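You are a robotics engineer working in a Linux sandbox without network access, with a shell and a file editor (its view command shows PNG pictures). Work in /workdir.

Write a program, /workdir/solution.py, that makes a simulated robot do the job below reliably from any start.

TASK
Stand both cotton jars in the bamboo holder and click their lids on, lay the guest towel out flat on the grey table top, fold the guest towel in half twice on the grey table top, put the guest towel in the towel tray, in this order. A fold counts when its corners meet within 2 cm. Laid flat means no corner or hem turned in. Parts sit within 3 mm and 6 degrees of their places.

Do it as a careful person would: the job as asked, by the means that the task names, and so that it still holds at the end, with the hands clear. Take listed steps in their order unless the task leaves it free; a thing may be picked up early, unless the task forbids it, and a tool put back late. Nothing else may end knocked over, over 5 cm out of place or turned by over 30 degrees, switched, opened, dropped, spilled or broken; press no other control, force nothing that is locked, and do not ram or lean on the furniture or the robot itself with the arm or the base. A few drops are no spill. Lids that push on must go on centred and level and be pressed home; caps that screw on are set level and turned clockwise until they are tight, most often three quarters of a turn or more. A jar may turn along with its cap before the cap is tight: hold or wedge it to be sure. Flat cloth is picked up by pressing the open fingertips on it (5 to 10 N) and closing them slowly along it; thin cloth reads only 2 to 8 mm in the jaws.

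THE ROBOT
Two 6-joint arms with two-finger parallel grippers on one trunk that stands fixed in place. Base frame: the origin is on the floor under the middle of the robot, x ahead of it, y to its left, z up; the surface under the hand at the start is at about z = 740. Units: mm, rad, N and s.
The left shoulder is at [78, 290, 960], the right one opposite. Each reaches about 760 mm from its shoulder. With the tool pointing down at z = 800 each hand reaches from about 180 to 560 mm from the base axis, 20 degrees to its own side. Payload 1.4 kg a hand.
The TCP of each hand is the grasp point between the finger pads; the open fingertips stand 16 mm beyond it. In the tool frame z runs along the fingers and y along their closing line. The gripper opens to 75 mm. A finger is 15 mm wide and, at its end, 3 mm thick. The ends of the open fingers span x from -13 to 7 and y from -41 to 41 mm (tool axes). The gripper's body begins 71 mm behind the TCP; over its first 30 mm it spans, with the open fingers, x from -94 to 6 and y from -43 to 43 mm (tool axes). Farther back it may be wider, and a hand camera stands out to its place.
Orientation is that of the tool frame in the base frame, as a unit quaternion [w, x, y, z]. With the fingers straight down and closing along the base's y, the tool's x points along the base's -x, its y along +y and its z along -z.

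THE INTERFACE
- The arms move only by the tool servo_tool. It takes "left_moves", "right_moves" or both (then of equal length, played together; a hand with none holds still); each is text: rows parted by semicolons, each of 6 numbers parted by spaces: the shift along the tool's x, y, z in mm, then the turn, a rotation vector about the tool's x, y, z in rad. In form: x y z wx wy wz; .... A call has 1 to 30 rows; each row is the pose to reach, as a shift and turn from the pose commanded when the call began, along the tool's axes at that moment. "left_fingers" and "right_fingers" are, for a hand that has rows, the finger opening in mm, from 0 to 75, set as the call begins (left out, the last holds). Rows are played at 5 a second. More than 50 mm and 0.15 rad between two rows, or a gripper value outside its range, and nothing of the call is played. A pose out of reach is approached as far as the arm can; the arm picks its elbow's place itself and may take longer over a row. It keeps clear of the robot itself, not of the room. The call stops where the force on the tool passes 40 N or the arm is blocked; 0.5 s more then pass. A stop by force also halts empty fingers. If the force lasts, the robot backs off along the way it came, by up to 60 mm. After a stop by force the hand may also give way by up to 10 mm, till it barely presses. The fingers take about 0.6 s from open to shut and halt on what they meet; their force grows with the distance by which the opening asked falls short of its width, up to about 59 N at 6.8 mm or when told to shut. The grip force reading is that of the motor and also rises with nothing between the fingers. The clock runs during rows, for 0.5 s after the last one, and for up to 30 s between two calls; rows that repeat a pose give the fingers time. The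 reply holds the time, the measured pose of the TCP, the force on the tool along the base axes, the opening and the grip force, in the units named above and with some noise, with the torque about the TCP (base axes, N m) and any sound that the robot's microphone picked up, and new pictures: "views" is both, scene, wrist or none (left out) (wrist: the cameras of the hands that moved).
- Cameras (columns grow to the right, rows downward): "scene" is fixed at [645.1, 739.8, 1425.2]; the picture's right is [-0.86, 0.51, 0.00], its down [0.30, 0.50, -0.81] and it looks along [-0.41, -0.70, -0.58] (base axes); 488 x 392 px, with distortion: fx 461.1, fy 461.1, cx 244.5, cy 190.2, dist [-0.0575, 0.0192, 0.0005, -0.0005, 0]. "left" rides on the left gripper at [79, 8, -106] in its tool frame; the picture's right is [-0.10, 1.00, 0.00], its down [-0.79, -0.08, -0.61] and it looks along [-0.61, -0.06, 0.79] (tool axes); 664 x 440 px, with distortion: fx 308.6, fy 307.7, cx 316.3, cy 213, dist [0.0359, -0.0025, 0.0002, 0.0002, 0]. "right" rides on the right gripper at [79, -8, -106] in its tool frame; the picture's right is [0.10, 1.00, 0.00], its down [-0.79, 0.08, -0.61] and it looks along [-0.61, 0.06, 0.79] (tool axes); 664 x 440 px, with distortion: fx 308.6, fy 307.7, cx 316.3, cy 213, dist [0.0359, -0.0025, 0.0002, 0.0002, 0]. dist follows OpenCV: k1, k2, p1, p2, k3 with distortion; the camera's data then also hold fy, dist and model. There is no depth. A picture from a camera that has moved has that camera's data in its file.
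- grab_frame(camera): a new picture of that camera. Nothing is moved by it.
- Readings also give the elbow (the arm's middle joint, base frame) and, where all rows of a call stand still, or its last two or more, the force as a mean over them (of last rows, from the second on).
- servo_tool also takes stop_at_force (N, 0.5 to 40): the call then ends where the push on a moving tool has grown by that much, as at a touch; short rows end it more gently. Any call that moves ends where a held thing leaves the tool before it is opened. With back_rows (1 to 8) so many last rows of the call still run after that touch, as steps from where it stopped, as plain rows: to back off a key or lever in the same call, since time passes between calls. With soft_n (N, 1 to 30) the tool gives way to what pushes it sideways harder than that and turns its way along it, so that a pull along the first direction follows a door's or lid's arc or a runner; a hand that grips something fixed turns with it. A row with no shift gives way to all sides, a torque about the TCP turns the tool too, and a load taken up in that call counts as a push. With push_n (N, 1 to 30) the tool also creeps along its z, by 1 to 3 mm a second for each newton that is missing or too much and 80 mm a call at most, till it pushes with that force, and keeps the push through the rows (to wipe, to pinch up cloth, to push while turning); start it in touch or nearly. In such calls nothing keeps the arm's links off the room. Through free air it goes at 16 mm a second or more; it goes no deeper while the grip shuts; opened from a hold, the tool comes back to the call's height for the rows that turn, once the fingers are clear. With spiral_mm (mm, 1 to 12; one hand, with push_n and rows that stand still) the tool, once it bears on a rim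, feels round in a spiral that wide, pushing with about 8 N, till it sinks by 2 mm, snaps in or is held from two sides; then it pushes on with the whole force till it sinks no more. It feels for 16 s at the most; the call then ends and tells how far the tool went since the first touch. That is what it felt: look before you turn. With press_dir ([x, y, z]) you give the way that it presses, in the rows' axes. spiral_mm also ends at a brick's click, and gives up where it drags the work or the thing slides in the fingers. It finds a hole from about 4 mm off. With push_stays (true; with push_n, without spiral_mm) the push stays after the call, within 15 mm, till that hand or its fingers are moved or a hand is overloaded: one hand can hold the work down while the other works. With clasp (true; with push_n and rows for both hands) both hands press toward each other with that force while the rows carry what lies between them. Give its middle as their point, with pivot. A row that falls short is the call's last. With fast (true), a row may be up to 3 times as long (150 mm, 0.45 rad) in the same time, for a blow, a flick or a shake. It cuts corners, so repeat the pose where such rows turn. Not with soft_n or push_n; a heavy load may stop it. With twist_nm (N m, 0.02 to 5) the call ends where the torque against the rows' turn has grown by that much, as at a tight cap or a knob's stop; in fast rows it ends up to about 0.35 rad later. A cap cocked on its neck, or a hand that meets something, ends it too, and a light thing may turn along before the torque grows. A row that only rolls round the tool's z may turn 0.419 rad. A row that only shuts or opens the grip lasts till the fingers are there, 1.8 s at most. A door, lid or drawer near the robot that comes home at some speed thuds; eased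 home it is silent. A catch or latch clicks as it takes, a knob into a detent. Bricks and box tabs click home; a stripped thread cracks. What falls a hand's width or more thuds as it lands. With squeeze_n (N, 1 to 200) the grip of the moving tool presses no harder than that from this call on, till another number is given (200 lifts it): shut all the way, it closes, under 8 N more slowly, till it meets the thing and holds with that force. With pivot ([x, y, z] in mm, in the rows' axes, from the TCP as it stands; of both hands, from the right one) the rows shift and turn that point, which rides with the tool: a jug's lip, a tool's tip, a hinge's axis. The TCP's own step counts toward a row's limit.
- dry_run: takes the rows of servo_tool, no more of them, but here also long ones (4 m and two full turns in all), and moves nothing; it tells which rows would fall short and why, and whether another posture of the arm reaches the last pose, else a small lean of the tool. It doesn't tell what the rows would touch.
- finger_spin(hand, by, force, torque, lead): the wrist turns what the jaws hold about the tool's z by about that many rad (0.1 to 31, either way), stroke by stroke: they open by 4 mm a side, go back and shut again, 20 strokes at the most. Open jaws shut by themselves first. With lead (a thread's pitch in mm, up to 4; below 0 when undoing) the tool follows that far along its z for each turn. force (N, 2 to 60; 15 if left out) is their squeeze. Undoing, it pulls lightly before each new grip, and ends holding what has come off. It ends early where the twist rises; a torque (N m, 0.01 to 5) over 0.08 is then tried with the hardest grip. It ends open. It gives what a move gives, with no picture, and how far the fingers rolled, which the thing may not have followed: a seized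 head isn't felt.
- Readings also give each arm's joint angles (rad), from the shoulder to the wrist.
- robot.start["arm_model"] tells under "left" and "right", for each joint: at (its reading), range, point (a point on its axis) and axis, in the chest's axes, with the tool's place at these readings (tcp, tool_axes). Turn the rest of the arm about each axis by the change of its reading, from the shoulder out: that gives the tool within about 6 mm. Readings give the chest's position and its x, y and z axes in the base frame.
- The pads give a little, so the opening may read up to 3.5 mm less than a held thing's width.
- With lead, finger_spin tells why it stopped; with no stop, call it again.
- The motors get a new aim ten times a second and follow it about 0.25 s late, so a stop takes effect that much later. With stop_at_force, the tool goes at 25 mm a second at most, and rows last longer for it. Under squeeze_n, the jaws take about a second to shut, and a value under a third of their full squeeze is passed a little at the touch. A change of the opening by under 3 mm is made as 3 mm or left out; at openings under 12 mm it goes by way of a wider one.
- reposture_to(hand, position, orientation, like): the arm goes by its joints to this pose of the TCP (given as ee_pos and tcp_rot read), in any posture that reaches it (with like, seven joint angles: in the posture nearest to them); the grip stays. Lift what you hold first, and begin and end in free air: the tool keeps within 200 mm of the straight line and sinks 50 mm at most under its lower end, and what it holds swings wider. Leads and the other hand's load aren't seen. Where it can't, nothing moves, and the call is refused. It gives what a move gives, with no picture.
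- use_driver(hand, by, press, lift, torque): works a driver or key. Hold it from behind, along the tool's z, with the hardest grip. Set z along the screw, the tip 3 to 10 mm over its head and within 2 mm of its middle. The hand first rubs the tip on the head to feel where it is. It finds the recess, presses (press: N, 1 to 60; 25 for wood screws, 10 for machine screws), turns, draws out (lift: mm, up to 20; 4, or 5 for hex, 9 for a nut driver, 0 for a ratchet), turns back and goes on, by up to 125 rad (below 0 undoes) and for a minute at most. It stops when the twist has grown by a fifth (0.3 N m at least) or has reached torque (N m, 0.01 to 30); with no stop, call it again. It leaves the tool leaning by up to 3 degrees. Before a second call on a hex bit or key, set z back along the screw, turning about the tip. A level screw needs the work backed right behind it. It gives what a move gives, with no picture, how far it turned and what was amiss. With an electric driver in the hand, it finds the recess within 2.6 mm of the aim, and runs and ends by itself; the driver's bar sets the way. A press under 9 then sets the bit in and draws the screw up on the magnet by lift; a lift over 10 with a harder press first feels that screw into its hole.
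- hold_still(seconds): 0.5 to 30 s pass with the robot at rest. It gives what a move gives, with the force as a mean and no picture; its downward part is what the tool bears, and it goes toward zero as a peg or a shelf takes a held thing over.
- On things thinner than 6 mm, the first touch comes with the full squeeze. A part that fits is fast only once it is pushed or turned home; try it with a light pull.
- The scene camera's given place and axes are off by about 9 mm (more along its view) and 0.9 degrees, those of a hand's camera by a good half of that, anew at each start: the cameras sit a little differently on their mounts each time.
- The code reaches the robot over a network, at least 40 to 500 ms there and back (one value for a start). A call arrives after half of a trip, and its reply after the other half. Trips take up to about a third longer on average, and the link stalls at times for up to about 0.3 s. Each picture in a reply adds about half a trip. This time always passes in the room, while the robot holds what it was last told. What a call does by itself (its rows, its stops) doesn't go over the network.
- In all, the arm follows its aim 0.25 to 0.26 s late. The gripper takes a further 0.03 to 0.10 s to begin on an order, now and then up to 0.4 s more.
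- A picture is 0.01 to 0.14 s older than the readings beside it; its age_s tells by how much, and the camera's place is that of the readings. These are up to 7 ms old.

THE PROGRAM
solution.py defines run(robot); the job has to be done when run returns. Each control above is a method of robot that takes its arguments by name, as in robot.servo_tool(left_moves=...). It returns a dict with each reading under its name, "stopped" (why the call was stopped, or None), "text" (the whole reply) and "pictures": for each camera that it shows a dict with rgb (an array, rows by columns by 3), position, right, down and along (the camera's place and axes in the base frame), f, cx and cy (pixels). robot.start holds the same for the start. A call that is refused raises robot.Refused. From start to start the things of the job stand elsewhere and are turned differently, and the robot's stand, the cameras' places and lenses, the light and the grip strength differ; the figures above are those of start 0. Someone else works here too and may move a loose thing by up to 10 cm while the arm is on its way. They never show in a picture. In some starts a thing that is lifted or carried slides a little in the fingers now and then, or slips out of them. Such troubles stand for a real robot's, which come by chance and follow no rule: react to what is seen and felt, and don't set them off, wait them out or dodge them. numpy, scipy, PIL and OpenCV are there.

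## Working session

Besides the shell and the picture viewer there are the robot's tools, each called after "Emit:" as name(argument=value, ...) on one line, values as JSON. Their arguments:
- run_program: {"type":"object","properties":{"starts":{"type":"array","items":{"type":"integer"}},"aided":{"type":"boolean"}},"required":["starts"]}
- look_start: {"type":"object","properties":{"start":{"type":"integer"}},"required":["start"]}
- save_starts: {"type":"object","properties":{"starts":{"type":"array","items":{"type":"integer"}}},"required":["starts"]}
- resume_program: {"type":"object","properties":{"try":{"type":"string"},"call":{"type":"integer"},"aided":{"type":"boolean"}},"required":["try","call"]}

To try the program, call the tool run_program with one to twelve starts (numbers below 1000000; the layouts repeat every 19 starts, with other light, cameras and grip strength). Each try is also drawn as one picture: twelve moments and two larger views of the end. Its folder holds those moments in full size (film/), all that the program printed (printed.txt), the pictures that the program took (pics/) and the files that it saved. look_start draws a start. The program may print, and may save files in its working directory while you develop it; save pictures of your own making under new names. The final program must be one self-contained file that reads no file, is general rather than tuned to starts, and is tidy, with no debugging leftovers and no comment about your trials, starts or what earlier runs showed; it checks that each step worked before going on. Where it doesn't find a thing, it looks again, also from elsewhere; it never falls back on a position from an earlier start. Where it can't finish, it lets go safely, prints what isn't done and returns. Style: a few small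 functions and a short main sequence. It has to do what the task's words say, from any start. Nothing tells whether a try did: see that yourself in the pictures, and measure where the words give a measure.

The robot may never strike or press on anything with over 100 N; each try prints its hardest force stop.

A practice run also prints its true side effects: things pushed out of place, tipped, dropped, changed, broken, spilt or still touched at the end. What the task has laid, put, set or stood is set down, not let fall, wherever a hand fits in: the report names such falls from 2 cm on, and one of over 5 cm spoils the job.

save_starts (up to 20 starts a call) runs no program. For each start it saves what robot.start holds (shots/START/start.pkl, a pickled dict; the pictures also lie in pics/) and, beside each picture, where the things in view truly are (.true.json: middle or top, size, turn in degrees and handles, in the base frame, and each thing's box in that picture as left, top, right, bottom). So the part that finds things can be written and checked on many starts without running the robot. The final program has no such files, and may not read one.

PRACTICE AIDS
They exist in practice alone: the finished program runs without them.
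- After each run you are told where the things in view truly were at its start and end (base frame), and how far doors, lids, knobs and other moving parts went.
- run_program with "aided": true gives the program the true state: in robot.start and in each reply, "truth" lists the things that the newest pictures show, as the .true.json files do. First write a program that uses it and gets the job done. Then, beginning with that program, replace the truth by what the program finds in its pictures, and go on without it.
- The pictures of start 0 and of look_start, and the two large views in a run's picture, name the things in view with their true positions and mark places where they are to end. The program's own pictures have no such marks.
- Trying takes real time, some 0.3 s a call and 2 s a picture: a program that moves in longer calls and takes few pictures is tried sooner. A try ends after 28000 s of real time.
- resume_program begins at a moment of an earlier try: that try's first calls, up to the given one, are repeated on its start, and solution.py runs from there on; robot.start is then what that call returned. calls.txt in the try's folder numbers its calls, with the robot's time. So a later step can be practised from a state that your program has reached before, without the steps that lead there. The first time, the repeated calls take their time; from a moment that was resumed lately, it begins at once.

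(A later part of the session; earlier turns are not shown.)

```bash
cd /workdir; cat src/p1_geometry.py src/p2_motion.py
```

```text
"""Stand two cotton jars in their holder and lid them; flatten, fold and put away a guest towel.

The arms' readings are centimetres and degrees off, so the program first looks round with the hand
cameras and fits the arms' errors together with the places of the things. All poses after that are
true ones: 4 x 4 matrices in the base frame, in millimetres.
"""
import copy
import itertools
from collections import namedtuple
from functools import cached_property
from operator import itemgetter

import cv2
import numpy as np
from scipy.ndimage import gaussian_filter1d, map_coordinates, maximum_filter1d
from scipy.spatial.transform import Rotation

TABLE = 740.0
UP = np.array([0.0, 0.0, 1.0])
by_first = itemgetter(0)


class Failed(Exception):
    """A step could not be done."""


# ---------------------------------------------------------------- geometry

def turn(vector):
    return cv2.Rodrigues(np.asarray(vector, float))[0]


def turn_of(rotation):
    sine = (rotation - rotation.T)[[2, 0, 1], [1, 2, 0]] / 2
    if np.trace(rotation) < 0:
        return Rotation.from_matrix(rotation).as_rotvec()
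    return sine / np.sinc(np.arctan2(length(sine), (np.trace(rotation) - 1) / 2) / np.pi)


def about_y(angle):
    return turn([0, angle, 0])


def about_z(angle):
    return turn([0, 0, angle])


def frame(place=(0, 0, 0), rotation=None):
    pose = np.eye(4)
    pose[:3, 3] = place
    if rotation is not None:
        pose[:3, :3] = rotation
    return pose


def nudge(twist):
    return frame(twist[:3], turn(twist[3:]))


def twist_of(pose):
    return np.r_[pose[:3, 3], turn_of(pose[:3, :3])]


def inverse(pose):
    return frame(-pose[:3, 3] @ pose[:3, :3], pose[:3, :3].T)


def carry(pose, points):
    return np.asarray(points, float) @ pose[:3, :3].T + pose[:3, 3]


def shifted(pose, shift):
    return frame(shift) @ pose


def raised(pose, z):
    return shifted(pose, UP * max(0, z - pose[2, 3]))


def between(first, last, share):
    swing = turn(share * turn_of(first[:3, :3].T @ last[:3, :3]))
    return frame(first[:3, 3] + share * (last[:3, 3] - first[:3, 3]), first[:3, :3] @ swing)


def length(vector):
    return np.sqrt(np.einsum("...i,...i", vector, vector))


def unit(vector):
    return vector / (length(vector)[..., None] + 1e-12)


def heading(vector):
    return np.arctan2(vector[1], vector[0])


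def toward(angle):
    return np.array([np.cos(angle), np.sin(angle)])


def left_of(vector):
    return np.stack([-vector[..., 1], vector[..., 0]], -1)


def at_height(place, z):
    return np.array([place[0], place[1], z])


def off_segment(points, first, last):
    share = np.clip((points - first) @ (last - first) / (length(last - first) ** 2 + 1e-9), 0, 1)
    return length(points - first - share[..., None] * (last - first))


# ---------------------------------------------------------------- the arms' geometry

DOWN = np.diag([-1.0, 1.0, -1.0])
LOWEST = np.array([-2.583, -1.536, 0.5, -1.536, 0.035, -2.059])
HIGHEST = np.array([3.019, 2.059, 3.054, 1.536, 3.107, 2.059])
UPPER_ARM, FOREARM, WRIST_DROP = 264.0, np.array([245.0, 0, 60]), 74.0
WRIST_TO_TCP = np.array([44.0, 0, 166.3])
# The arm's errors: six joint offsets, the shift and lean of its foot, the give of four joints.
USUAL_ERRORS = np.r_[np.zeros(10), -0.012, 0, 1e-3, 1.8e-3, 5.5e-3, 0.03]
ERROR_SPREAD = np.r_[0.02, 0.02, 0.02, 0.06, 0.04, 0.06, 12, 7, 6, 0.004, 0.008, 0.002, 5e-4, 1e-3, 2e-3, 0.016]
STIFFNESS = np.array([420.0, 420.0, 280.0, 24.0, 24.0, 24.0])
CAMERA_MOUNT = {"left": frame([79.5, 7.9, -105.7], turn([-0.496, -0.548, 1.602])),
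                "right": frame([79.5, -7.9, -105.7], turn([-0.533, -0.484, 1.416]))}


def aimed(bearing, tilt=0.0, spin=0.0):
    """The tool pointing down, leaned out along a bearing by tilt and rolled about its axis by spin."""
    return about_z(bearing) @ about_y(-tilt) @ about_z(spin) @ DOWN


class Arm:
    """One arm: its chain of joints, its fitted errors and its camera's mount."""

    def __init__(self, name):
        self.name = name
        self.side = 1.0 if name == "left" else -1.0
        self.foot = np.array([60.0, 300.0 * self.side, 960.0])
        self.errors = USUAL_ERRORS.copy()
        self.mount = CAMERA_MOUNT[name]
        self.white = self.reading = self.joints = self.opening = self.force = self.held = self.order = None
        self.calls = 0

    def chain(self, joints):
        """The tool's pose and the places of shoulder, elbow and the two wrist joints, as built."""
        rotation = about_z(-self.side * joints[0])
        places = [self.foot + rotation[:, 0] * 20]
        links = (UP * UPPER_ARM, FOREARM, -UP * WRIST_DROP)
        for angle, link in zip(joints[1:4] - [0, np.pi / 2, np.pi / 2], links):
            rotation = rotation @ about_y(angle)
            places.append(places[-1] + rotation @ link)
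        rotation = rotation @ turn([self.side * (joints[4] - np.pi / 2), 0, 0])
        rotation = rotation @ about_z(self.side * joints[5]) @ DOWN
        return frame(places[-1] + rotation @ WRIST_TO_TCP, rotation), np.array(places)

    def solve(self, pose):
        """The joint angles of a pose as built; one out of reach gives a straight elbow."""
        wrist = carry(pose, -WRIST_TO_TCP) - self.foot
        bearing = heading(wrist)
        m = about_z(-bearing) @ pose[:3, :3] @ DOWN
        pitch, sway = np.arctan2(m[0, 2], m[2, 2]), np.arcsin(np.clip(-m[1, 2], -1, 1))
        out = length(wrist[:2]) - 20 + WRIST_DROP * np.sin(pitch)
        up = wrist[2] + WRIST_DROP * np.cos(pitch)
        fore = length(FOREARM)
        bend = np.arccos(np.clip((out**2 + up**2 - UPPER_ARM**2 - fore**2) / (2 * UPPER_ARM * fore), -1, 1))
        shoulder = np.arctan2(out, up) - np.arctan2(fore * np.sin(bend), UPPER_ARM + fore * np.cos(bend))
        elbow = bend + np.arctan2(FOREARM[2], FOREARM[0])
        return np.array([-self.side * bearing, shoulder, elbow, pitch + np.pi - shoulder - elbow,
                         np.pi / 2 + self.side * sway, self.side * np.arctan2(m[1, 0], m[1, 1])])

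    def load(self, joints):
        """The torque of the arm's own weight on its second to fifth joint, in N m."""
        tool, places = self.chain(joints)
        middles = np.vstack([(places[:3] + places[1:]) / 2, places[3] + tool[:3, :3] @ [5, 0, 57]])
        weights = np.array([12.8, 9.8, 4.4, 11.3]) / 1000
        moments = np.array([weights[k:] @ (middles[k:, :2] - places[k, :2]) for k in range(4)])
        out = toward(-self.side * joints[0])
        return np.r_[moments[:3] @ out, self.side * np.cos(joints[1:4].sum()) * moments[3] @ left_of(out)]

    def truly(self, joints, errors=None, load=None):
        """Where the tool truly is when the motors read these angles."""
        errors = self.errors if errors is None else errors
        give = np.r_[0, errors[12:] * (self.load(joints) if load is None else load), 0]
        stand = frame(self.foot) @ nudge(errors[6:12]) @ frame(-self.foot)
        return stand @ self.chain(joints + errors[:6] + give)[0]

    def to_joints(self, pose):
        """The motor angles that put the tool truly at a pose."""
        stand = frame(self.foot) @ nudge(self.errors[6:12]) @ frame(-self.foot)
        joints = self.solve(inverse(stand) @ pose) - self.errors[:6]
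        return joints - np.r_[0, self.errors[12:] * self.load(joints), 0]

    def slack(self, pose):
        """How far, in rad, the joints stay from their ends, and the elbow from straight; below zero: out of reach."""
        joints = self.to_joints(pose)
        return min(((joints - LOWEST) * [1, 1, 0.5, 1, 1, 1]).min(), (HIGHEST - joints).min())

    def pressing(self, pose, force):
        """The pose to aim at so that the soft joints push straight down with a force, the tool resting at a pose."""
        joints = self.to_joints(pose)
        levers = self.chain(joints)[0][2, 3] - np.array([self.chain(joints + step)[0][2, 3] for step in np.eye(6) / 1000])
        return self.truly(joints + force * levers / STIFFNESS)

    def swing(self, first, last):
        """Poses from one to another with the joints turning evenly, no lower than a straight line."""
        start, end = self.to_joints(first), self.to_joints(last)
        count = rows_between(first, last, ROW_SHIFT)
        path = [self.truly(start + (end - start) * (k + 1) / count) for k in range(count)]
        heights = np.linspace(first[2, 3], last[2, 3], count + 1)[1:]
        return [raised(pose, z) for pose, z in zip(path[:-1], heights)] + [last]

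    def bearing(self, place):
        return heading(np.asarray(place)[:2] - self.foot[:2])

    def distance(self, place):
        return length(np.asarray(place)[:2] - self.foot[:2])

    def polar(self, inward, distance, z, tilt=0.0, spin=0.0):
        """A pose by its bearing toward the robot's middle and its distance from the arm's foot."""
        bearing = -self.side * inward
        place = at_height(self.foot[:2] + distance * toward(bearing), z)
        return frame(place, aimed(bearing, tilt, -self.side * spin))

    def body(self, pose=None):
        """Points along the arm and its hand, at a pose or as they stand."""
        tool, places = self.chain(self.joints if pose is None else self.to_joints(pose))
        line = np.vstack([places, carry(tool, [[-44, 0, -100], [0, 0, -30], [0, 0, -100], [79, 0, -106]])])
        return np.linspace(line[:-1], line[1:], 6).reshape(-1, 3)

    @property
    def pose(self):
        return self.truly(self.joints)

    @property
    def place(self):
        return self.pose[:3, 3]

    @property
    def aim(self):
        """The pose that the arm was last told to take."""
        return self.truly(self.solve(self.order))

    def built(self, pose):
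        """What the arm reads when it truly is at a pose."""
        return self.chain(self.to_joints(pose))[0]


# ---------------------------------------------------------------- moving

ROW_SHIFT, ROW_TURN = 45.0, 0.13


def rows_between(first, last, step):
    shift = length(last[:3, 3] - first[:3, 3])
    swing = length(turn_of(first[:3, :3].T @ last[:3, :3]))
    return int(np.ceil(max(1, shift / step, swing / ROW_TURN)))


class Rig:
    """The robot, commanded in true poses."""

    def __init__(self, robot):
        self.robot, self.heard, self.stopped = robot, "", False
        self.arms = (Arm("left"), Arm("right"))
        self.note(robot.start)
        for arm in self.arms:
            arm.order = arm.reading

    def other(self, arm):
        return self.arms[arm is self.arms[0]]

    def note(self, reply):
        self.reply = reply
        self.heard += str(reply.get("heard", ""))
        for arm in self.arms:
            w, x, y, z = reply[arm.name + "_tcp_rot"]
            arm.reading = frame(reply[arm.name + "_ee_pos"], Rotation.from_quat([x, y, z, w]).as_matrix())
            arm.joints = arm.solve(arm.reading)
            arm.opening = reply[arm.name + "_opening"]
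            arm.force = np.array(reply[arm.name + "_ft_force"])

    def send(self, rows, fingers=None, touching=False, **options):
        """Play {arm: [pose from the last order, ...]} in one call; tell whether it stopped early."""
        for arm, poses in rows.items():
            options[arm.name + "_moves"] = "; ".join(" ".join("%.4f" % v for v in twist_of(p)) for p in poses)
            if fingers is not None:
                options[arm.name + "_fingers"] = fingers
        self.note(self.robot.servo_tool(**options))
        self.stopped = bool(self.reply["stopped"]) or any("out of reach" in key for key in self.reply)
        for arm, poses in rows.items():
            # The standing order is not told: after a stop or a push it is the reading, and near it in free air.
            arm.calls = 1 if self.stopped or "push_n" in options else min(arm.calls + 1, 6)
            arm.order = between(arm.reading, arm.order @ poses[-1], 1 if touching and arm.calls > 1 else 1 - 1 / arm.calls)
        return self.stopped

    def play(self, steps, views=None, **options):
        """Play {arm: [pose, ...]}, a row for each pose."""
        count = len(next(iter(steps.values())))
        for begin in range(0, count, 30):
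            if views and begin + 30 >= count:
                options["views"] = views
            if self.send({arm: [inverse(arm.order) @ arm.built(pose) for pose in poses[begin:begin + 30]]
                          for arm, poses in steps.items()}, **options):
                break
        return self.stopped

    def move(self, ways, step=ROW_SHIFT, rest=0, **options):
        """Move in straight lines through {arm: [pose, ...]}, both arms in time, and rest so many rows."""
        steps = {arm: [arm.aim] for arm in ways}
        for index in range(max(len(way) for way in ways.values())):
            goals = {arm: way[min(index, len(way) - 1)] for arm, way in ways.items()}
            count = max(rows_between(steps[arm][-1], goal, step) for arm, goal in goals.items())
            for arm, goal in goals.items():
                steps[arm] += [between(steps[arm][-1], goal, (k + 1) / count) for k in range(count)]
        return self.play({arm: poses[1:] + poses[-1:] * rest for arm, poses in steps.items()}, **options)

    def stay(self, arms, rows, **options):
        return self.send({arm: [np.eye(4)] * rows for arm in arms}, **options)

    def press(self, arm, force):
        """Push straight down from where the tool rests, slowly up to a force, and ease off again."""
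        shares = np.r_[np.linspace(0.1, 1, 10), 1, 1, 0.7, 0.4, 0.15, 0]
        return self.play({arm: [arm.pressing(arm.pose, force * share) for share in shares]})

    def views(self, *arms):
        """Pictures from some hands, once they have come to rest."""
        for _ in range(4):
            before = [arm.place for arm in arms]
            self.stay(arms, 1, views="wrist")
            if max(length(arm.place - place) for arm, place in zip(arms, before)) < 2.5:
                break
        return [View(arm, self.reply["pictures"][arm.name], self.other(arm).body()) for arm in arms]
```

```bash
cd /workdir; cat src/p4_scene.py; cat dev/e30.py dev/logwrap.py
```

```text
# ---------------------------------------------------------------- the things on the table

class Thing:
    """A thing of some kind; its pose has the origin in the middle of its foot. Its seat is its pocket's number."""

    def __init__(self, kind, pose):
        self.kind, self.pose, self.seat = kind, pose, None

    @property
    def place(self):
        return self.pose[:3, 3]


Sighting = namedtuple("Sighting", "arm joints thing fit")
SIGHTING_NOISE = np.array([0.4, 0.4, 0.4, 0.0015, 0.0015, 0.0015])


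def adjust(arms, sightings, rounds=8):
    """Fit the arms' errors and the things' places to all sightings; tell each sighting's misfit."""
    things = list(dict.fromkeys(s.thing for s in sightings))
    postures = {id(s.joints): (s.arm, s.joints, s.arm.load(s.joints)) for s in sightings}
    whiten = np.array([np.linalg.inv(np.linalg.cholesky(np.eye(6) + s.fit.gain * SIGHTING_NOISE**2 @ s.fit.gain.T))
                       for s in sightings])
    count = len(USUAL_ERRORS)
    scale = np.r_[ERROR_SPREAD, 100, 100, 1]
    columns = np.array([np.r_[count * arms.index(s.arm) + np.arange(count),
                              2 * count + 3 * things.index(s.thing) + np.arange(3)] for s in sightings])

    def slide(step):
        return nudge([step[0], step[1], 0, 0, 0, step[2]])

    def misfits(change):
        cameras = {key: inverse(arm.truly(joints, arm.errors + change[:count], load) @ arm.mount)
                   for key, (arm, joints, load) in postures.items()}
        moved = slide(change[count:])
        twists = [twist_of(inverse(s.fit.seen) @ cameras[id(s.joints)] @ s.thing.pose @ moved) for s in sightings]
        raw = [s.fit.gain @ twist - s.fit.offset for s, twist in zip(sightings, twists)]
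        return np.einsum("nij,nj->ni", whiten, raw)

    for _ in range(rounds):
        misfit = misfits(0 * scale)
        slopes = np.stack([(misfits(1e-4 * change) - misfit) / 1e-4 for change in np.diag(scale)], -1)
        weight = 1 / np.hypot(1, length(misfit) / max(4, 2 * np.median(length(misfit))))
        design = np.zeros((len(sightings), 6, 2 * count + 3 * len(things)))
        np.put_along_axis(design, columns[:, None].repeat(6, 1), slopes * weight[:, None, None], 2)
        design = design.reshape(-1, design.shape[2])
        drift = np.r_[np.ravel([(arm.errors - USUAL_ERRORS) / ERROR_SPREAD for arm in arms]), [0] * 3 * len(things)]
        step = -np.linalg.solve(design.T @ design + np.eye(len(drift)),
                                design.T @ (misfit * weight[:, None]).ravel() + drift)
        for arm, change in zip(arms, step[:2 * count].reshape(2, -1)):
            arm.errors = arm.errors + change * ERROR_SPREAD
        for thing, change in zip(things, step[2 * count:].reshape(-1, 3)):
            thing.pose = thing.pose @ slide(change * scale[count:] * [1, 1, len(KINDS[thing.kind].size) - 1])
    return length(misfits(0 * scale))


def convincing(found, shown=0.6, matched=0.6):
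    return found is not None and found.shown >= shown and found.matched >= matched


def first_sightings(views, kind):
    """Sightings of a thing that there is one of, each view on its own, before the arms are fitted."""
    finds = []
    for view in views:
        score, pose = spot([view], kind, view.arm.foot, 800)[0]
        found = fit(view, kind, pose, 10, ROUGHLY) if score > 0.45 else None
        if convincing(found):
            finds.append((view, pose, found))
    if not finds:
        return []
    middle = min((pose for _, pose, _ in finds), key=lambda p: sum(length(p - q)[:2].sum() for _, q, _ in finds))
    thing, sightings = Thing(kind, middle), []
    for view, pose, found in finds:
        if pose[:3, 0] @ middle[:3, 0] < 0:
            found = fit(view, kind, pose @ frame(rotation=about_z(np.pi)), 10, ROUGHLY)
        if found and length(pose[:2, 3] - middle[:2, 3]) < 130 and abs(pose[:3, 0] @ middle[:3, 0]) > 0.9:
            sightings.append(Sighting(view.arm, view.joints, thing, found))
    return sightings


# Where the hands look from at first: degrees inward, distance, height, degrees of tilt and of spin.
SURVEY = [(-70, 200, 985, -5, 0), (-30, 190, 975, -10, 0), (-15, 330, 1120, 35, 100), (0, 190, 975, -10, 0),
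          (10, 330, 990, 5, 0), (15, 300, 920, 10, 35), (25, 330, 1120, 35, -100), (38, 330, 1000, 5, 0),
          (48, 210, 975, -10, 0)]
NEEDED = {"table": 1, "holder": 1, "tray": 1, "lid": 2, "green jar": 1, "white jar": 1}


def hand_points(opening):
    """Points on the fingers, the gripper's body and the camera, in the tool's frame."""
    finger = np.vstack([FINGER, [[-20, 45, -12], [6, 62, -72], [-45, 55, -72]]]) - [0, (75 - opening) / 2, 0]
    finger = np.vstack([finger, (finger + np.roll(finger, 1, 0)) / 2])
    body = np.array(list(itertools.product((-94, -60, -27, 6), (-43, 0, 43), (-71, -105, -150))))
    camera = np.array(list(itertools.product((40, 65, 93), (-22, 22), (-96, -125))))
    return np.vstack([finger, finger * [1, -1, 1], body, camera])


class Scene:
    """What is known of the things on the table, and moves that keep clear of them."""

    def __init__(self, rig):
        self.rig, self.things, self.sightings, self.barred = rig, [], [], []

    def all(self, *kinds):
        return [thing for thing in self.things if thing.kind in kinds]

    def one(self, kind):
        return self.all(kind)[0]

    def inside_table(self, places):
        return -outside("table", carry(inverse(self.one("table").pose), np.insert(places[..., :2], 2, 0, -1)))

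    def stand_gap(self, points):
        """The least distance of some points from the robot's platform and from the feet of its arms."""
        gaps = [(abs(points - [50, 0, 828]) - [118, 437, 33]).max(1)]
        gaps += [np.maximum(length((points - arm.foot)[:, :2]) - 66, abs(points[:, 2] - 930) - 80) for arm in self.rig.arms]
        return np.min(gaps)

    def gap(self, points, ignore=()):
        """The least distance of some points from the things and from the robot's stand."""
        gaps = [self.stand_gap(points)]
        for thing in self.things:
            if thing.kind != "table" and thing not in ignore:
                local = carry(inverse(thing.pose), points)
                gaps.append(np.maximum(outside(thing.kind, local), local[:, 2] - KINDS[thing.kind].height).min())
        return min(gaps)

    def room(self, arm, pose, opening=None, ignore=()):
        """The least distance of a hand, and of what it holds, from anything.

        The robot keeps its own distance from its stand, and goes by its readings for that.
        """
        points = hand_points(arm.opening if opening is None else opening)
        as_read = self.stand_gap(carry(arm.built(pose), points)) - 2
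        if arm.held:
            points = np.vstack([points, carry(arm.held.pose, drum(JAR_RADIUS, (0, 20))[::4])])
        points = carry(pose, points)
        return min(as_read, self.gap(points, ignore), points[:, 2].min() - TABLE)

    def way(self, arm, goal, room=12):
        """The lowest way to a pose that has room, or else the one with most room: up, across and down."""
        start, best = arm.aim, (-np.inf, None)
        room = min(room, max(12, min(self.room(arm, start), self.room(arm, goal)) - 5))
        for level in np.arange(min(start[2, 3], goal[2, 3]), max(start[2, 3], goal[2, 3], 980) + 12, 12):
            across = [raised(start, level)] + arm.swing(raised(start, level), raised(goal, level))
            halves = [between(a, b, 0.5) for a, b in zip(across, across[1:])]
            least = min(min(self.room(arm, pose), 1000 * arm.slack(pose)) for pose in across[1:-1] + halves)
            if least >= room:
                return across + [goal]
            best = max(best, (least, across), key=by_first)
        return best[1] + [goal]

    def go(self, goals, room=12, **options):
        return self.rig.move({arm: self.way(arm, goal, room) for arm, goal in goals.items()}, **options)

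    def look(self, goals, room=40, **options):
        self.go(goals, room, rest=1, **options)
        return self.rig.views(*goals)

    def park(self, *arms):
        goals = {arm: arm.polar(-0.3, 240, 980) for arm in arms}
        goals = {arm: goal for arm, goal in goals.items() if length(arm.place - goal[:3, 3]) > 30}
        if goals:
            self.go(goals, room=40)

    def viewpoint(self, arm, place, distance, swerve=0.0):
        """The steepest pose from which a hand's camera sees a place well clear of the fingers."""
        ahead = arm.mount[:3, 3] + distance * np.array([-0.29, 0, 0.957])
        for tilt, closer in itertools.product(np.radians(np.arange(-15, 55, 5)), (1, 0.87)):
            rotation = aimed(arm.bearing(place) + swerve, tilt)
            pose = frame(place - rotation @ (ahead * [1, 1, closer]), rotation)
            if arm.slack(pose) > 0.06 and self.room(arm, pose, 75) > 25 and pose[2, 3] > TABLE + 125:
                return pose
        return None

    def sight(self, views, reach):
        """Fit each thing in each view, from where it is thought to be."""
        sightings = []
        for view, thing in itertools.product(views, [thing for thing in self.all(*NEEDED) if thing.seat is None]):
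            bare = view.without(self.all(*JARS)) if thing.kind == "holder" else view
            found = fit(bare, thing.kind, thing.pose, reach, ROUGHLY)
            if convincing(found, 0.45 if len(KINDS[thing.kind].size) == 1 else 0.05, 0.5):
                sightings.append(Sighting(view.arm, view.joints, thing, found))
        return sightings

    def discover(self, views, kind):
        """Add the things of a kind that are still missing and that the views bear out."""
        for score, pose in spot(views, kind, (350, 0), 720, count=5):
            thing = Thing(kind, pose)
            if len(self.all(kind)) == NEEDED[kind] or score < (0.2 if kind == "table" else 0.4):
                break
            if kind == "table" or (self.inside_table(thing.place) > 0 and self.gap(thing.place[None], self.all("towel")) > 10
                                   and any(convincing(fit(v, kind, pose, 6, ROUGHLY), 0.35) for v in views)):
                self.things.append(thing)

    def missing(self):
        return [kind for kind, count in NEEDED.items() if len(self.all(kind)) < count]

    def learn(self, views, reach):
        """Look for what is missing, and fit arms and things to the views anew."""
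        for kind in self.missing():
            self.discover(views, kind)
        self.sightings = self.sight(views, reach)
        adjust(self.rig.arms, self.sightings, 5)

    def least_seen(self, views):
        """The place on the table, within an arm's reach, of which the views show least."""
        grid = Grid((350, 0), 720, 20)
        seen = np.max([view.from_above(view.clear, grid, TABLE + 50)[1] for view in views], 0)
        near = np.min([length(grid.places - arm.foot[:2]) for arm in self.rig.arms], 0) < 700
        lack = cv2.blur(near * (self.inside_table(grid.places) > 20) * np.maximum(0, 0.6 - seen), (7, 7))
        return at_height(grid.places[np.unravel_index(lack.argmax(), lack.shape)], TABLE + 30)

    def survey(self):
        """Look round, find the things and fit the arms' errors to them, from coarse to fine."""
        arms, views = self.rig.arms, []
        for posts in zip(SURVEY[::-1], SURVEY):
            views += self.look({arm: arm.polar(np.radians(p[0]), p[1], p[2], *np.radians(p[3:]))
                                for arm, p in zip(arms, posts)})
        self.calibrate(views)
        grid = Grid((350, 0), 500, 10)
        heap = cv2.blur(evidence(views, "teal", grid, TABLE + 15), (17, 17)) - length(grid.places) / 2000
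        self.things.append(Thing("towel", frame(at_height(grid.places.reshape(-1, 2)[heap.argmax()], TABLE))))
        for _ in range(6):
            if not self.missing():
                return
            place = self.least_seen(views)
            arm = min(arms, key=lambda arm: arm.distance(place))
            pose = self.viewpoint(arm, place, 380)
            if pose is not None:
                self.park(self.rig.other(arm))
                views += self.look({arm: pose})
                self.learn(views, 5)
        if self.missing():
            raise Failed("found no " + " and no ".join(self.missing()))

    def calibrate(self, views):
        arms = self.rig.arms
        for arm in arms:
            pictures = [view.picture for view in views if view.arm is arm]
            arm.white = table_white(pictures)
            fit_mount(arm, pictures)
        rough = first_sightings(views, "holder") + first_sightings(views, "tray")
        if rough:
            adjust(arms, rough)
        self.discover(views, "table")
        if not self.things:
            raise Failed("found no table")
        for reach in (35, 15):
            adjust(arms, rough + self.sight(views, reach), 5)
        for reach in (8, 4):
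            self.learn(views, reach)

    def moved(self, thing, pose):
        """Note a thing's new pose, with what stands on it; the sightings made so far keep the old ones."""
        change = pose @ inverse(thing.pose)
        riders = [other for other in self.things if other.place[2] > thing.place[2] + 1
                  and outside(thing.kind, carry(inverse(thing.pose), other.place)) < 0]
        for one in [thing] + riders:
            before = copy.copy(one)
            self.sightings = [s._replace(thing=before) if s.thing is one else s for s in self.sightings]
            one.pose = change @ one.pose

    def measure(self, view, thing, shown=0.2):
        """A thing's pose as one view shows it, if it is about where it was."""
        bare = view.without(self.all(*JARS)) if thing.kind == "holder" else view
        found = fit(bare, thing.kind, thing.pose, 8)
        if not convincing(found, shown, {"white jar": 0.38, "green jar": 0.45}.get(thing.kind, 0.6)):
            return None
        pose = view.camera @ found.seen
        yaw = heading(pose[:, 0]) * (len(KINDS[thing.kind].size) - 1)
        return frame(at_height(pose[:2, 3], thing.place[2]), about_z(yaw))

    def refind(self, view, thing, near=None):
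        """Measure a thing anew, also if someone has moved it; tell how far off it was (None: not found)."""
        before = thing.place
        pose = self.measure(view, thing)
        if pose is None:
            others = [other.place for other in self.all(thing.kind) if other is not thing]
            for score, guess in spot([view], thing.kind, before if near is None else near, 150, before[2], count=2):
                if pose is None and score > 0.3 and all(length(guess[:2, 3] - p[:2]) > 25 for p in others):
                    if guess[:3, 0] @ thing.pose[:3, 0] < 0:
                        guess = guess @ frame(rotation=about_z(np.pi))
                    pose = self.measure(view, Thing(thing.kind, guess), 0.4)
        if pose is None:
            return None
        if length(twist_of(inverse(thing.pose) @ pose) * [1, 1, 1, 0, 0, 80 * (thing.kind == "holder")]) > 4:
            self.moved(thing, pose)
        self.sightings += self.sight([view], 5)
        adjust(self.rig.arms, self.sightings, 2)
        pose = self.measure(view, thing)
        thing.pose = thing.pose if pose is None else pose
        return length(thing.place - before)

    def search(self, thing, also=()):
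        """Look for a thing from above, where it was and at other places, from one side after the other."""
        for swerve, place in itertools.product((0, 0.7, -0.7), [thing.place, *also]):
            place = at_height(place, thing.place[2] + KINDS[thing.kind].height / 2)
            for arm in sorted(self.rig.arms, key=lambda arm: (arm.held is not None, arm.distance(place))):
                pose = self.viewpoint(arm, place, 360, swerve)
                if pose is not None:
                    self.park(self.rig.other(arm))
                    view = self.look({arm: pose})[0]
                    if self.refind(view, thing, place) is not None:
                        return view
                    break
        raise Failed("the %s is not to be found" % thing.kind)

def run(robot):
    global SCENE, BUDGET, AGAIN, SPINE_INSET
    BUDGET, AGAIN = 1750, 1250
    SPINE_INSET = variant([40, 70])
    rig = Rig(robot)
    SCENE = scene = Scene(rig)
    scene.survey()
    fill_holder(scene, JARS)
    fill_holder(scene, ("lid",))
    DBG("TOWEL")
    do_towel(scene)
    scene.park(*rig.arms)


# ---------------------------------------------------------------- DEV ONLY
import pickle, time, traceback, os, glob
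np.set_printoptions(precision=1, suppress=True, linewidth=200)
def _load(folder):
    L = pickle.load(open(folder + '/log.pkl', 'rb'))
    return L
def _pics(folder, r):
    r = dict(r)
    if r.get('pictures'):
        r['pictures'] = {k: dict(v, rgb=cv2.imread('%s/pics/%s' % (folder, v['file']))[..., ::-1].copy()) for k, v in r['pictures'].items()}
    return r
class Logged:
    def __init__(s, robot, folder=None, upto=0):
        s.robot = robot; s.log = []; s.n = 0; s.folder = folder; s.old = _load(folder)[:upto + 1] if folder else []
        s.Refused = robot.Refused if robot else ValueError; s.t0 = time.time()
        s.start = _pics(folder, s.old[0][2]) if folder else robot.start
        s.keep('start', {}, s.start)
    def keep(s, name, k, r):
        r = dict(r); s.last = r
        if r.get('pictures'):
            if len(s.log) < len(s.old): r['pictures'] = s.old[len(s.log)][2]['pictures']
            else:
                r['pictures'] = {c: dict({a: b for a, b in p.items() if a != 'rgb'}, sum=int(p['rgb'][::7, ::7].sum())) for c, p in r['pictures'].items()}
        s.log.append((name, k, r))
    def __getattr__(s, name):
        def call(**k):
            if len(s.log) < len(s.old): r = _pics(s.folder, s.old[len(s.log)][2])
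            elif s.robot is None: raise KeyboardInterrupt
            else: r = getattr(s.robot, name)(**k)
            s.keep(name, k, r); return r
        return call
    def save(s): pickle.dump(s.log, open('log.pkl', 'wb'))
_run = run
def run(robot):
    global LOG
    LOG = Logged(robot, *RESUME)
    try: _run(LOG)
    except Exception as e: open('err.txt', 'w').write(traceback.format_exc()); print(repr(e)[:100], [f.name for f in traceback.extract_tb(e.__traceback__)][2:8])
    finally: LOG.save(); 'SCENE' in globals() and save_state(); print('calls', len(LOG.log), 'clock', LOG.last.get('clock'), 'real %.0f' % (time.time() - LOG.t0))
RESUME = ()
def DBG(*a):
    with open('dbg.txt', 'a') as f: print('[%d]' % (len(LOG.log) - 1), *['%.1f' % x if isinstance(x, float) else x for x in a], file=f)
def NEWS():
    r = LOG.last
    return {k: r[k] for k in r if k not in LOG.start and k not in ('truth',) and 'mean force' not in k and 'joints allow' not in k and 'so far' not in k} or ''
def true_towel():
    """the towel's own corners, in the program's frame"""
    seen = dict(SEEN)
    for _, _, r in LOG.log:
        for t in r.get('truth') or []: seen[t['name']] = t
    if 'guest towel' not in seen or 'towel tray' not in seen or 'bamboo holder' not in seen: return None
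    A = np.array([seen[n]['centre'][:2] for n in ('bamboo holder', 'towel tray')]); B = np.array([SCENE.one(k).place[:2] for k in ('holder', 'tray')])
    R = about_z(heading(B[1] - B[0]) - heading(A[1] - A[0]))
    return (np.array(seen['guest towel']['own_corners']) - np.r_[A.mean(0), 0]) @ R.T + np.r_[B.mean(0), 0], seen['guest towel']['lies_open']
def TRUE(*arms):
    t = true_towel()
    if t is None: return ''
    return ' '.join([str(t[0].round().astype(int).tolist()).replace(' ', ''), str(t[1])] + ['%s%s' % (a.name[0], str(fingertips(a.pose).round().astype(int).tolist()).replace(' ', '')) for a in arms])
def SHOW(views, cloth):
    g = cloth.grid; tot = 0; w = 1e-6
    for v in views:
        im = []
        for c in range(3):
            x, s = v.from_above(v.picture['rgb'][..., c] / v.arm.white[c], g, TABLE + 2); im.append(x)
        tot = tot + np.dstack(im) * s[..., None] ** 8; w = w + s[..., None] ** 8
    im = np.ascontiguousarray(np.clip(tot / w * 210, 0, 255).astype(np.uint8)[..., ::-1])
    for p, h in zip(cloth.outline, cloth.hidden): im[tuple(g.index(p).round().astype(int).clip(0, len(im) - 1)[::-1])] = (255, 0, 255) if h else (0, 0, 0)
    im = np.ascontiguousarray(im.swapaxes(0, 1)[::-1, ::-1])
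    px = lambda p: (len(im) - 1 - g.index(p)[::-1]).round().astype(int).tolist()
    for c in cloth.corners:
        cv2.line(im, px(c.place), px(c.place + 45 * c.inward), (0, 255, 255), 1); cv2.putText(im, '%.1f' % c.flaw, px(c.place - 25 * c.inward), 0, 0.4, (0, 0, 0))
    t = true_towel()
    if t:
        for k, p in enumerate(t[0]): cv2.circle(im, px(p), 2, (0, 0, 255), -1); cv2.putText(im, str(k), px(p + 6), 0, 0.4, (0, 0, 255))
    cv2.imwrite('top_%03d.png' % (len(LOG.log) - 1), im)
    DBG('seen', len(views), 'views', TRUE())
def variant(table):
    for k in range(1000):
        try: os.mkdir('/workdir/tmp/queue/%d' % k)
        except FileExistsError: continue
        print('variant', k, table[k % len(table)]); DBG('variant', table[k % len(table)]); return table[k % len(table)]
def restore(run):
    """scene as at the end of a logged run, from its saved state"""
    global SCENE
    st = pickle.load(open('/workdir/runs/%s/state.pkl' % run, 'rb'))
    rig = Rig(LOG); SCENE = Scene(rig)
    for a, d in zip(rig.arms, st['arms']): a.errors, a.mount, a.white = d
    for k, p, s in st['things']: t = Thing(k, p); t.seat = s; SCENE.things.append(t)
    global SEEN; SEEN = st['truth']
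    return rig, SCENE
SEEN = {}
def save_state(path='state.pkl'):
    seen = dict(SEEN)
    for _, _, r in LOG.log:
        for t in r.get('truth') or []: seen[t['name']] = t
    pickle.dump(dict(arms=[(a.errors, a.mount, a.white) for a in SCENE.rig.arms], things=[(t.kind, t.pose, t.seat) for t in SCENE.things], truth=seen), open(path, 'wb'))
def SNAP(tag, *arms):
    r = LOG.grab_frame(camera='scene')
    p = r['pictures']['scene']
    cv2.imwrite('snap_%03d_%s.png' % (len(LOG.log) - 1, tag), p['rgb'][..., ::-1])
    DBG(tag, TRUE(*arms))
def REL(away=None):
    t = true_towel()
    if t is None: return ''
    T = t[0]; o = T[np.argmin(T[:, 2])]
    d = lambda a, b: int(round(length((T[a] - T[b])[:2])))
    return 'REL %s short %d %d long %d %d diag %d %d open %.2f' % (str([[int(round(v)) for v in (p - [o[0], o[1], 740])] for p in T]).replace(' ', ''), d(0, 1), d(2, 3), d(1, 2), d(0, 3), d(0, 2), d(1, 3), t[1])
def HANG():
    t = true_towel()
    if t is None: return ''
    T = t[0]; top = np.argsort(-T[:, 2])[:2]
    return 'lengths %s' % [int(length(T[k] - T[k ^ 1])) for k in sorted(top, key=lambda k: -T[k, 1])]
class TimeUp(Exception): pass
BUDGET, AGAIN = 1e9, 0
def LIMIT():
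    if time.time() - LOG.t0 > BUDGET: raise TimeUp
def ENOUGH():
    DBG('SUCCESS'); return time.time() - LOG.t0 > AGAIN
def CLOSE(box, onward, away): pass
def snap(tag, arm):
    if not SNAPS: return
    r = LOG.grab_frame(camera=arm.name)
    cv2.imwrite('snap_%03d_%s.png' % (len(LOG.log), tag), r['pictures'][arm.name]['rgb'][..., ::-1])
SNAPS = True
def view_from(scene, place, direction, distance=250):
    best = None
    for arm in scene.rig.arms:
        for swerve in np.radians(np.arange(-105, 106, 15)):
            pose = scene.viewpoint(arm, place, distance, swerve)
            if pose is not None:
                off = unit((pose @ arm.mount)[:3, 3] - place)
                score = off @ unit(at_height(direction, 1.6))
                if best is None or score > best[0]: best = score, arm, pose, off
    if best is None: return None
    _, arm, pose, off = best
    scene.park(scene.rig.other(arm))
    v = scene.look({arm: pose}, room=60, fingers=75)[0]
    DBG('CLOSE', arm.name, 'place', place, 'dir', 100 * direction, 'off', 100 * off, 'cam', twist_of(v.camera).round(5).tolist(), TRUE())
    return v
def CLOSE(box, onward, away):
    if box is None: return
    end = int(onward @ (box[1] - box[0]) > 0)
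    view_from(SCENE, at_height(box[end], TABLE + 12), unit(unit(box[end] - box[1 - end]) + 0.6 * unit(box[end] - box[end + 2])))
```

```bash
cd /workdir; cat src/p3_vision.py; sed -n 266,277p src/p6_towel.py
```

```text
# ---------------------------------------------------------------- pictures

# A finger's outline as the hand camera sees it, with the jaws wide open (tool frame).
FINGER = np.array([[6.3, 60, -48.8], [6, 45.1, -12.1], [5.8, 40.2, 16], [4.6, 37.9, 16],
                   [-5.1, 37.6, 15.2], [-17.5, 37.6, 1.4], [-45, 39.3, -30]])


class View:
    """A hand camera's picture, with the reading of its arm."""

    def __init__(self, arm, picture, beside):
        self.arm, self.picture, self.beside = arm, picture, beside
        self.joints, self.opening = arm.joints, arm.opening

    @property
    def camera(self):
        return self.arm.truly(self.joints) @ self.arm.mount

    def pixels(self, points):
        """Where points given in the camera's frame show in the picture."""
        lens = self.picture
        x, y = np.moveaxis(points[..., :2] / np.maximum(points[..., 2:], 1.0), -1, 0)
        r2 = np.minimum(x * x + y * y, 3.0)
        gain = 1 + float(lens["dist"][0]) * r2 + float(lens["dist"][1]) * r2 * r2
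        return np.stack([lens["f"] * x * gain + lens["cx"], lens["fy"] * y * gain + lens["cy"]], -1)

    @cached_property
    def layers(self):
        """Brightness and colour differences, with the table as white."""
        rgb = cv2.GaussianBlur(self.picture["rgb"].astype(np.float32), (0, 0), 0.7) / self.arm.white
        red, green, blue = cv2.split(rgb)
        light = (red + green + blue) / 3
        return {"light": light, "dark": -light, "either": light, "brown": red - blue, "green": 2 * (green - red),
                "tint": cv2.GaussianBlur(2 * (green - red) / (light + 0.05), (0, 0), 1.0)}

    def coloured(self, name):
        light = self.layers["light"] + 0.05
        brown, green = self.layers["brown"] / light, self.layers["green"] / light
        if name == "bamboo":
            return (brown > 0.33) & (-green < 1.04 * brown) & (-green > 0.6 * brown)
        if name == "walnut":
            return (brown > 0.33) & (-green > 1.04 * brown)
        if name == "sage":
            return (green > 0.17) & (green < 0.58) & (brown > -0.36 * green) & (brown < 0)
        if name == "teal":
            return (green > 0.5) & (brown < -0.38 * green) & (brown > -0.9 * green)
        return (light > 0.6) & (abs(brown) < 0.07) & (abs(green) < 0.08)

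    @cached_property
    def clear(self):
        """The pixels that neither this hand nor the other arm covers."""
        covered = np.zeros(self.picture["rgb"].shape[:2], np.uint8)
        to_camera = inverse(self.arm.mount)
        finger = np.vstack([FINGER, [[-45, 39, -70], [6, 62, -75]]]) - [0, (75 - self.opening) / 2, 0]
        for side in (1, -1):
            cv2.fillPoly(covered, [self.pixels(carry(to_camera, finger * [1, side, 1])).astype(np.int32)], 1)
        covered[int(self.pixels(carry(to_camera, [6, 0, -60]))[1]) - 15:] = 1
        for point in carry(inverse(self.camera), self.beside):
            if point[2] > 60 and length(point[:2]) < 1.7 * point[2]:
                radius = 60 * self.picture["f"] * length(point) / point[2] ** 2
                cv2.circle(covered, self.pixels(point).astype(int).tolist(), int(radius), 1, -1)
        clear = cv2.dilate(covered, np.ones((11, 11), np.uint8)) == 0
        clear[:2] = clear[:, :2] = clear[:, -2:] = False
        return clear

    def without(self, things):
        """This view with the pixels left out that some things cover."""
        covered = np.zeros(self.clear.shape, np.uint8)
        for thing in things:
            near = carry(inverse(self.camera) @ thing.pose, drum(JAR_RADIUS + 2, (0, KINDS[thing.kind].height)))
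            if near[:, 2].min() > 30:
                cv2.fillConvexPoly(covered, cv2.convexHull(self.pixels(near).astype(np.int32)), 1)
        view = copy.copy(self)
        view.layers, view.clear = self.layers, self.clear & (covered == 0)
        return view

    def from_above(self, image, grid, z):
        """An image of this view laid on a level plane, and how well each cell is seen (0: not at all)."""
        camera = self.camera.astype(np.float32)
        rays = np.dstack([grid.places, np.full(grid.places.shape[:2], z, np.float32)]) - camera[:3, 3]
        points = rays @ camera[:3, :3]
        where = self.pixels(points).astype(np.float32)
        distance = length(rays)
        seen = cv2.remap(self.clear.astype(np.uint8), where, None, cv2.INTER_NEAREST) > 0
        seen &= (points[..., 2] > 30) & (-rays[..., 2] > 0.4 * distance)
        sharpness = -rays[..., 2] * 400 / distance**2
        return cv2.remap(image.astype(np.float32), where, None, cv2.INTER_LINEAR), seen * sharpness


class Grid:
    """Square cells on the table; rows run along y and columns along x."""

    def __init__(self, centre, reach, cell):
        steps = np.arange(-int(reach / cell), int(reach / cell) + 1) * cell
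        self.cell = cell
        self.places = (np.dstack(np.meshgrid(steps, steps)) + np.asarray(centre)[:2]).astype(np.float32)

    def index(self, places):
        return (np.asarray(places)[..., :2] - self.places[0, 0]) / self.cell

    def read(self, image, places):
        return sample(image, self.index(places))


def sample(image, where):
    return map_coordinates(image, [where[..., 1], where[..., 0]], float, order=1)


def table_white(pictures):
    """The colour that the table has for one camera."""
    rgb = np.vstack([p["rgb"][:170:4, ::4].reshape(-1, 3) for p in pictures]).astype(np.float32)
    light = rgb.mean(1, keepdims=True) + 1
    bright = light[:, 0] > np.percentile(light, 85)
    tint = np.median((rgb / light)[bright], 0)
    alike = (abs(rgb / light - tint).max(1) < 0.025) & (light[:, 0] > 0.7 * light[bright].min())
    return tint * np.median(light[alike])


# ---------------------------------------------------------------- shapes, and fitting them to pictures

def ring(radius, z, x=0.0):
    angles = np.linspace(0, 2 * np.pi, 48, endpoint=False)
    return np.c_[x + radius * np.cos(angles), radius * np.sin(angles), np.full(48, z)]


def slab(long, wide, heights):
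    return np.array(list(itertools.product((-long / 2, long / 2), (-wide / 2, wide / 2), heights)))


def drum(radius, heights):
    return np.vstack([ring(radius, z) for z in heights])


JAR_RADIUS, JAR_HEIGHT = 24.5, 70.0
LID_PLUG, LID_TOP, KNOB_TOP = 6.0, 12.6, 28.0
POCKET_SPACING, POCKET_FLOOR, HOLDER_TOP = 43.0, 8.0, 20.0
JARS = ("green jar", "white jar")

# size: the footprint (one number: round). spot: a colour, its height, the cell to search with, and the
# bands, by distance from the footprint's edge, that have the colour and that lack it. outlines: convex
# bodies, each with the layer that is higher inside it and the pixels by which blur makes it look wider.
Kind = namedtuple("Kind", "size height spot outlines")
KINDS = {
    "holder": Kind((160, 72), HOLDER_TOP, ("bamboo", 10, 5, (-40, -3), (12, 20)),
                   [(slab(160.4, 72.1, (0.6, HOLDER_TOP)), "brown", -0.26)]
                   + [(ring(25.9, 19.8, x), "dark", -0.12) for x in (-POCKET_SPACING, POCKET_SPACING)]),
    "tray": Kind((230, 290), 25, ("walnut", 12, 10, (-50, -6), (14, 34)),
                 [(slab(227, 287.4, (4.8, 26.9)), "brown", -0.26)]),
    "table": Kind((1400, 700), 0, ("grey", 0, 16, (-90, -8), (8, 70)), [(slab(1400.7, 697, (-1.1,)), "light", 0.58)]),
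    "lid": Kind((49,), KNOB_TOP, ("bamboo", 10, 2.5, (-25, -3), (6, 12)),
                [(drum(24.4, (LID_PLUG, LID_TOP)), "brown", -0.26)]),
    "green jar": Kind((49,), JAR_HEIGHT, ("sage", 69, 1.5, (-3, -0.5), (-25, -15)),
                      [(drum(24.3, (1.5, 70.4)), "tint", -0.14)]),
    "white jar": Kind((49,), JAR_HEIGHT, ("ridge", 69.8, 1.5, (-2.5, -0.5), (-7, -4.5)),
                      [(ring(22.4, 69.8), "dark", -0.7), (ring(23.8, 69.8), "light", 0.5),
                       (drum(24.3, (1.5, 70.4)), "either", 0)]),
    "towel": Kind((240,), 60, None, []),
}


def outside(kind, places):
    """How far places, in a thing's own frame, lie outside its footprint."""
    size = np.array(KINDS[kind].size)
    if len(size) == 1:
        return length(places[..., :2]) - size[0] / 2
    beyond = abs(places[..., :2]) - size / 2
    return length(np.maximum(beyond, 0)) + np.minimum(beyond.max(-1), 0)


def evidence(views, colour, grid, z):
    """From -1 to 1: how surely each cell has a colour, over all views that see it; 0 where none does."""
    total, weight = 0.0, 1e-6
    for view in views:
        if colour == "ridge":
            light, seen = view.from_above(view.layers["light"], grid, z)
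            vote = np.clip((light / (cv2.GaussianBlur(light, (0, 0), 2.5) + 0.05) - 0.96) / 0.04, -1, 1)
            vote *= 1 - view.from_above(view.coloured("bamboo"), grid, z)[0]
        else:
            vote, seen = view.from_above(np.where(view.coloured(colour), 1, -0.99), grid, z)
        total, weight = total + vote * seen**2, weight + seen**2
    return (total / weight).astype(np.float32)


def spot(views, kind, centre, reach, foot=TABLE, count=1):
    """The likeliest rough poses of a kind of thing near a place, as (score, pose)."""
    size = KINDS[kind].size
    colour, z, cell, with_colour, without = KINDS[kind].spot
    span = length(size) / 2 + max(without[1], 2)
    grid, stencil = Grid(centre, reach + span, cell), Grid((0, 0), span, cell)
    votes = evidence(views, colour, grid, foot + z)
    yaws = np.arange(0, np.pi, 4 * cell / length(size)) if len(size) == 2 else [0.0]
    scores = []
    for yaw in yaws:
        away = outside(kind, stencil.places @ about_z(yaw)[:2, :2])
        within, around = ((away >= low) & (away <= high) for low, high in (with_colour, without))
        pattern = (within / within.sum() - around / around.sum()) / 2
        scores.append(cv2.filter2D(votes, -1, pattern.astype(np.float32), borderType=cv2.BORDER_CONSTANT))
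    best = np.where(length(grid.places - np.asarray(centre)[:2]) <= reach, np.max(scores, 0), -1)
    found = []
    for _ in range(count):
        at = np.unravel_index(best.argmax(), best.shape)
        yaw = yaws[np.argmax([score[at] for score in scores])]
        found.append((best[at], frame(at_height(grid.places[at], foot), about_z(yaw))))
        best[length(grid.places - grid.places[at]) < 0.9 * min(size)] = -1
    return found


def silhouette(seen, body):
    """Points, three pixels or so apart, on the outline of a convex body, and the outline's direction."""
    near = carry(seen, body)
    if near[:, 2].min() > 30:
        corners = body[cv2.convexHull((near[:, :2] / near[:, 2:]).astype(np.float32), returnPoints=False)[:, 0]]
    else:
        corners = body[cv2.convexHull(body[:, :2].astype(np.float32), clockwise=True, returnPoints=False)[:, 0]]
    return along(corners, np.roll(corners, -1, 0), max(length(near).min() / 100, length(np.ptp(body, axis=0)) / 150))


def along(starts, ends, spacing):
    counts = np.maximum(1, length(ends - starts) / spacing).astype(int)
    shares = np.concatenate([(np.arange(n) + 0.5) / n for n in counts])[:, None]
    starts, ends = np.repeat(starts, counts, 0), np.repeat(ends, counts, 0)
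    return starts + shares * (ends - starts), unit(ends - starts)


def edge_offsets(view, seen, points, directions, layer, blur, reach):
    """For outline points: how they move in the picture with the thing's twist, how far off their
    edges are (nan: none), and which of them are in sight."""
    near = carry(seen, points)
    where = view.pixels(near)
    outward = -left_of(unit(view.pixels(near + 0.01 * directions @ seen[:3, :3].T) - where))
    steps = np.arange(-reach - 1, reach + 1.1, 0.25)
    across = where[:, None] + steps[:, None] * outward[:, None]
    in_sight = (near[:, 2] > 30) & (sample(view.clear, across[:, ::8]).min(1) > 0.99)
    profile = sample(view.layers[layer], across)
    drop = profile[:, :-4] - profile[:, 4:]
    drop = abs(drop) if layer == "either" else drop
    best = drop.argmax(1)
    sharp = (drop.max(1) > 0.025) & (best > 0) & (best < drop.shape[1] - 1)
    depth = np.maximum(near[:, 2:], 30)
    pull = np.c_[outward, -(outward * near[:, :2] / depth).sum(1)] * view.picture["f"] / depth @ seen[:3, :3]
    return np.c_[pull, np.cross(points, pull)], np.where(sharp, steps[2:-2][best] - blur, np.nan), in_sight


Fit = namedtuple("Fit", "seen gain offset shown matched")
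ON_TABLE = np.array([30, 30, 1.0, 0.005, 0.005, 0.3])
ROUGHLY = np.array([30, 30, 15, 0.03, 0.03, 0.3])


def fit_outlines(view, seen, trace, reach, spread):
    """Fit a thing's pose in the camera's frame to the edges along trace(pose).

    The fit tells what the edges say of a further twist (gain @ twist = offset, in units of their
    noise), the share of the outline that is in sight and the share of that with an edge on it.
    """
    guess = seen
    for reach in np.maximum(2, reach * np.array([1, 0.7, 0.4, 0.2, 0.1, 0])):
        parts = [edge_offsets(view, seen, *part, np.round(reach)) for part in trace(seen)]
        gain, offset, in_sight = (np.concatenate(column) for column in zip(*parts))
        used = in_sight & np.isfinite(offset)
        if used.sum() < 12:
            return None
        gain, offset, twist = gain[used], offset[used], np.zeros(6)
        for tolerance in (reach, reach / 2, reach / 4):
            weight = np.sqrt(min(1, 20 / used.sum())) / 0.25 / np.hypot(1, (offset - gain @ twist) / tolerance) ** 2
            twist = np.linalg.lstsq(np.vstack([gain * weight[:, None], np.diag(1 / spread)]),
                                    np.r_[offset * weight, twist_of(inverse(seen) @ guess) / spread])[0]
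        seen, offset = seen @ nudge(twist), offset - gain @ twist
    summary = np.linalg.qr(np.c_[gain, offset] * weight[:, None], "r")[:6]
    return Fit(seen, summary[:, :6], summary[:, 6], in_sight.mean(), (abs(offset) < 0.8).sum() / in_sight.sum())


def fit(view, kind, pose, reach, spread=ON_TABLE):
    """Fit a kind of thing to a view, from a rough pose; a jar in its pocket has its foot hidden."""
    hidden = 11 if kind in JARS and abs(pose[2, 3] - TABLE - POCKET_FLOOR) < 4 else -np.inf

    def trace(seen):
        return [(*silhouette(seen, np.maximum(body, [-np.inf, -np.inf, hidden])), layer, blur)
                for body, layer, blur in KINDS[kind].outlines]

    return fit_outlines(view, inverse(view.camera) @ pose, trace, reach, spread)


def fit_mount(arm, pictures):
    """Find how the camera sits on its hand from the open fingers, which stand still in all pictures."""
    mean = dict(pictures[0], rgb=np.mean([p["rgb"] for p in pictures], 0))
    view = View(arm, mean, [])
    view.clear = np.ones(mean["rgb"].shape[:2], bool)
    built = CAMERA_MOUNT[arm.name]
    fingers = [carry(inverse(built), finger) for finger in (FINGER[::-1], FINGER * [1, -1, 1])]
    points, directions = along(np.vstack([f[:-1] for f in fingers]), np.vstack([f[1:] for f in fingers]), 1.5)
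    shifts = np.array(list(itertools.product(np.arange(-16, 17.0), np.arange(-16, 17.0), np.arange(-15, 16.0, 3))))
    where = view.pixels(points[::3] + shifts[:, None])
    outward = -3 * left_of(unit(view.pixels(points + 0.01 * directions) - view.pixels(points)))[::3]
    contrast = sample(view.layers["dark"], where - outward) - sample(view.layers["dark"], where + outward)
    first = frame(shifts[np.minimum(contrast, 0.4).mean(1).argmax()])
    found = fit_outlines(view, first, lambda _: [(points, directions, "dark", 0)], 6, np.r_[[4.0] * 3, [0.006] * 3])
    if found:
        arm.mount = built @ inverse(found.seen)
        for place in np.linspace(way[:-1], way[1:], pieces + 1)[1:].swapaxes(0, 1).reshape(-1, 3):
            pose = carrying(scene, arm, place, grips and grips[arm])
            poses[arm].append(poses[arm][-1] if pose is None else pose)
            if pose is None: DBG("no pose", arm.name, place)
    if scene.rig.move({arm: way[1:] for arm, way in poses.items()}, step, **options):
        DBG("STOPPED", NEWS())
        scene.go({arm: way[-1] for arm, way in poses.items()}, step=step)


def release(scene, *arms, opening=30):
    scene.rig.stay(arms, 3, fingers=opening)
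    scene.rig.move({arm: [shifted(arm.pose, 30 * UP), shifted(arm.pose, 75 * UP)] for arm in arms}, step=15)
```

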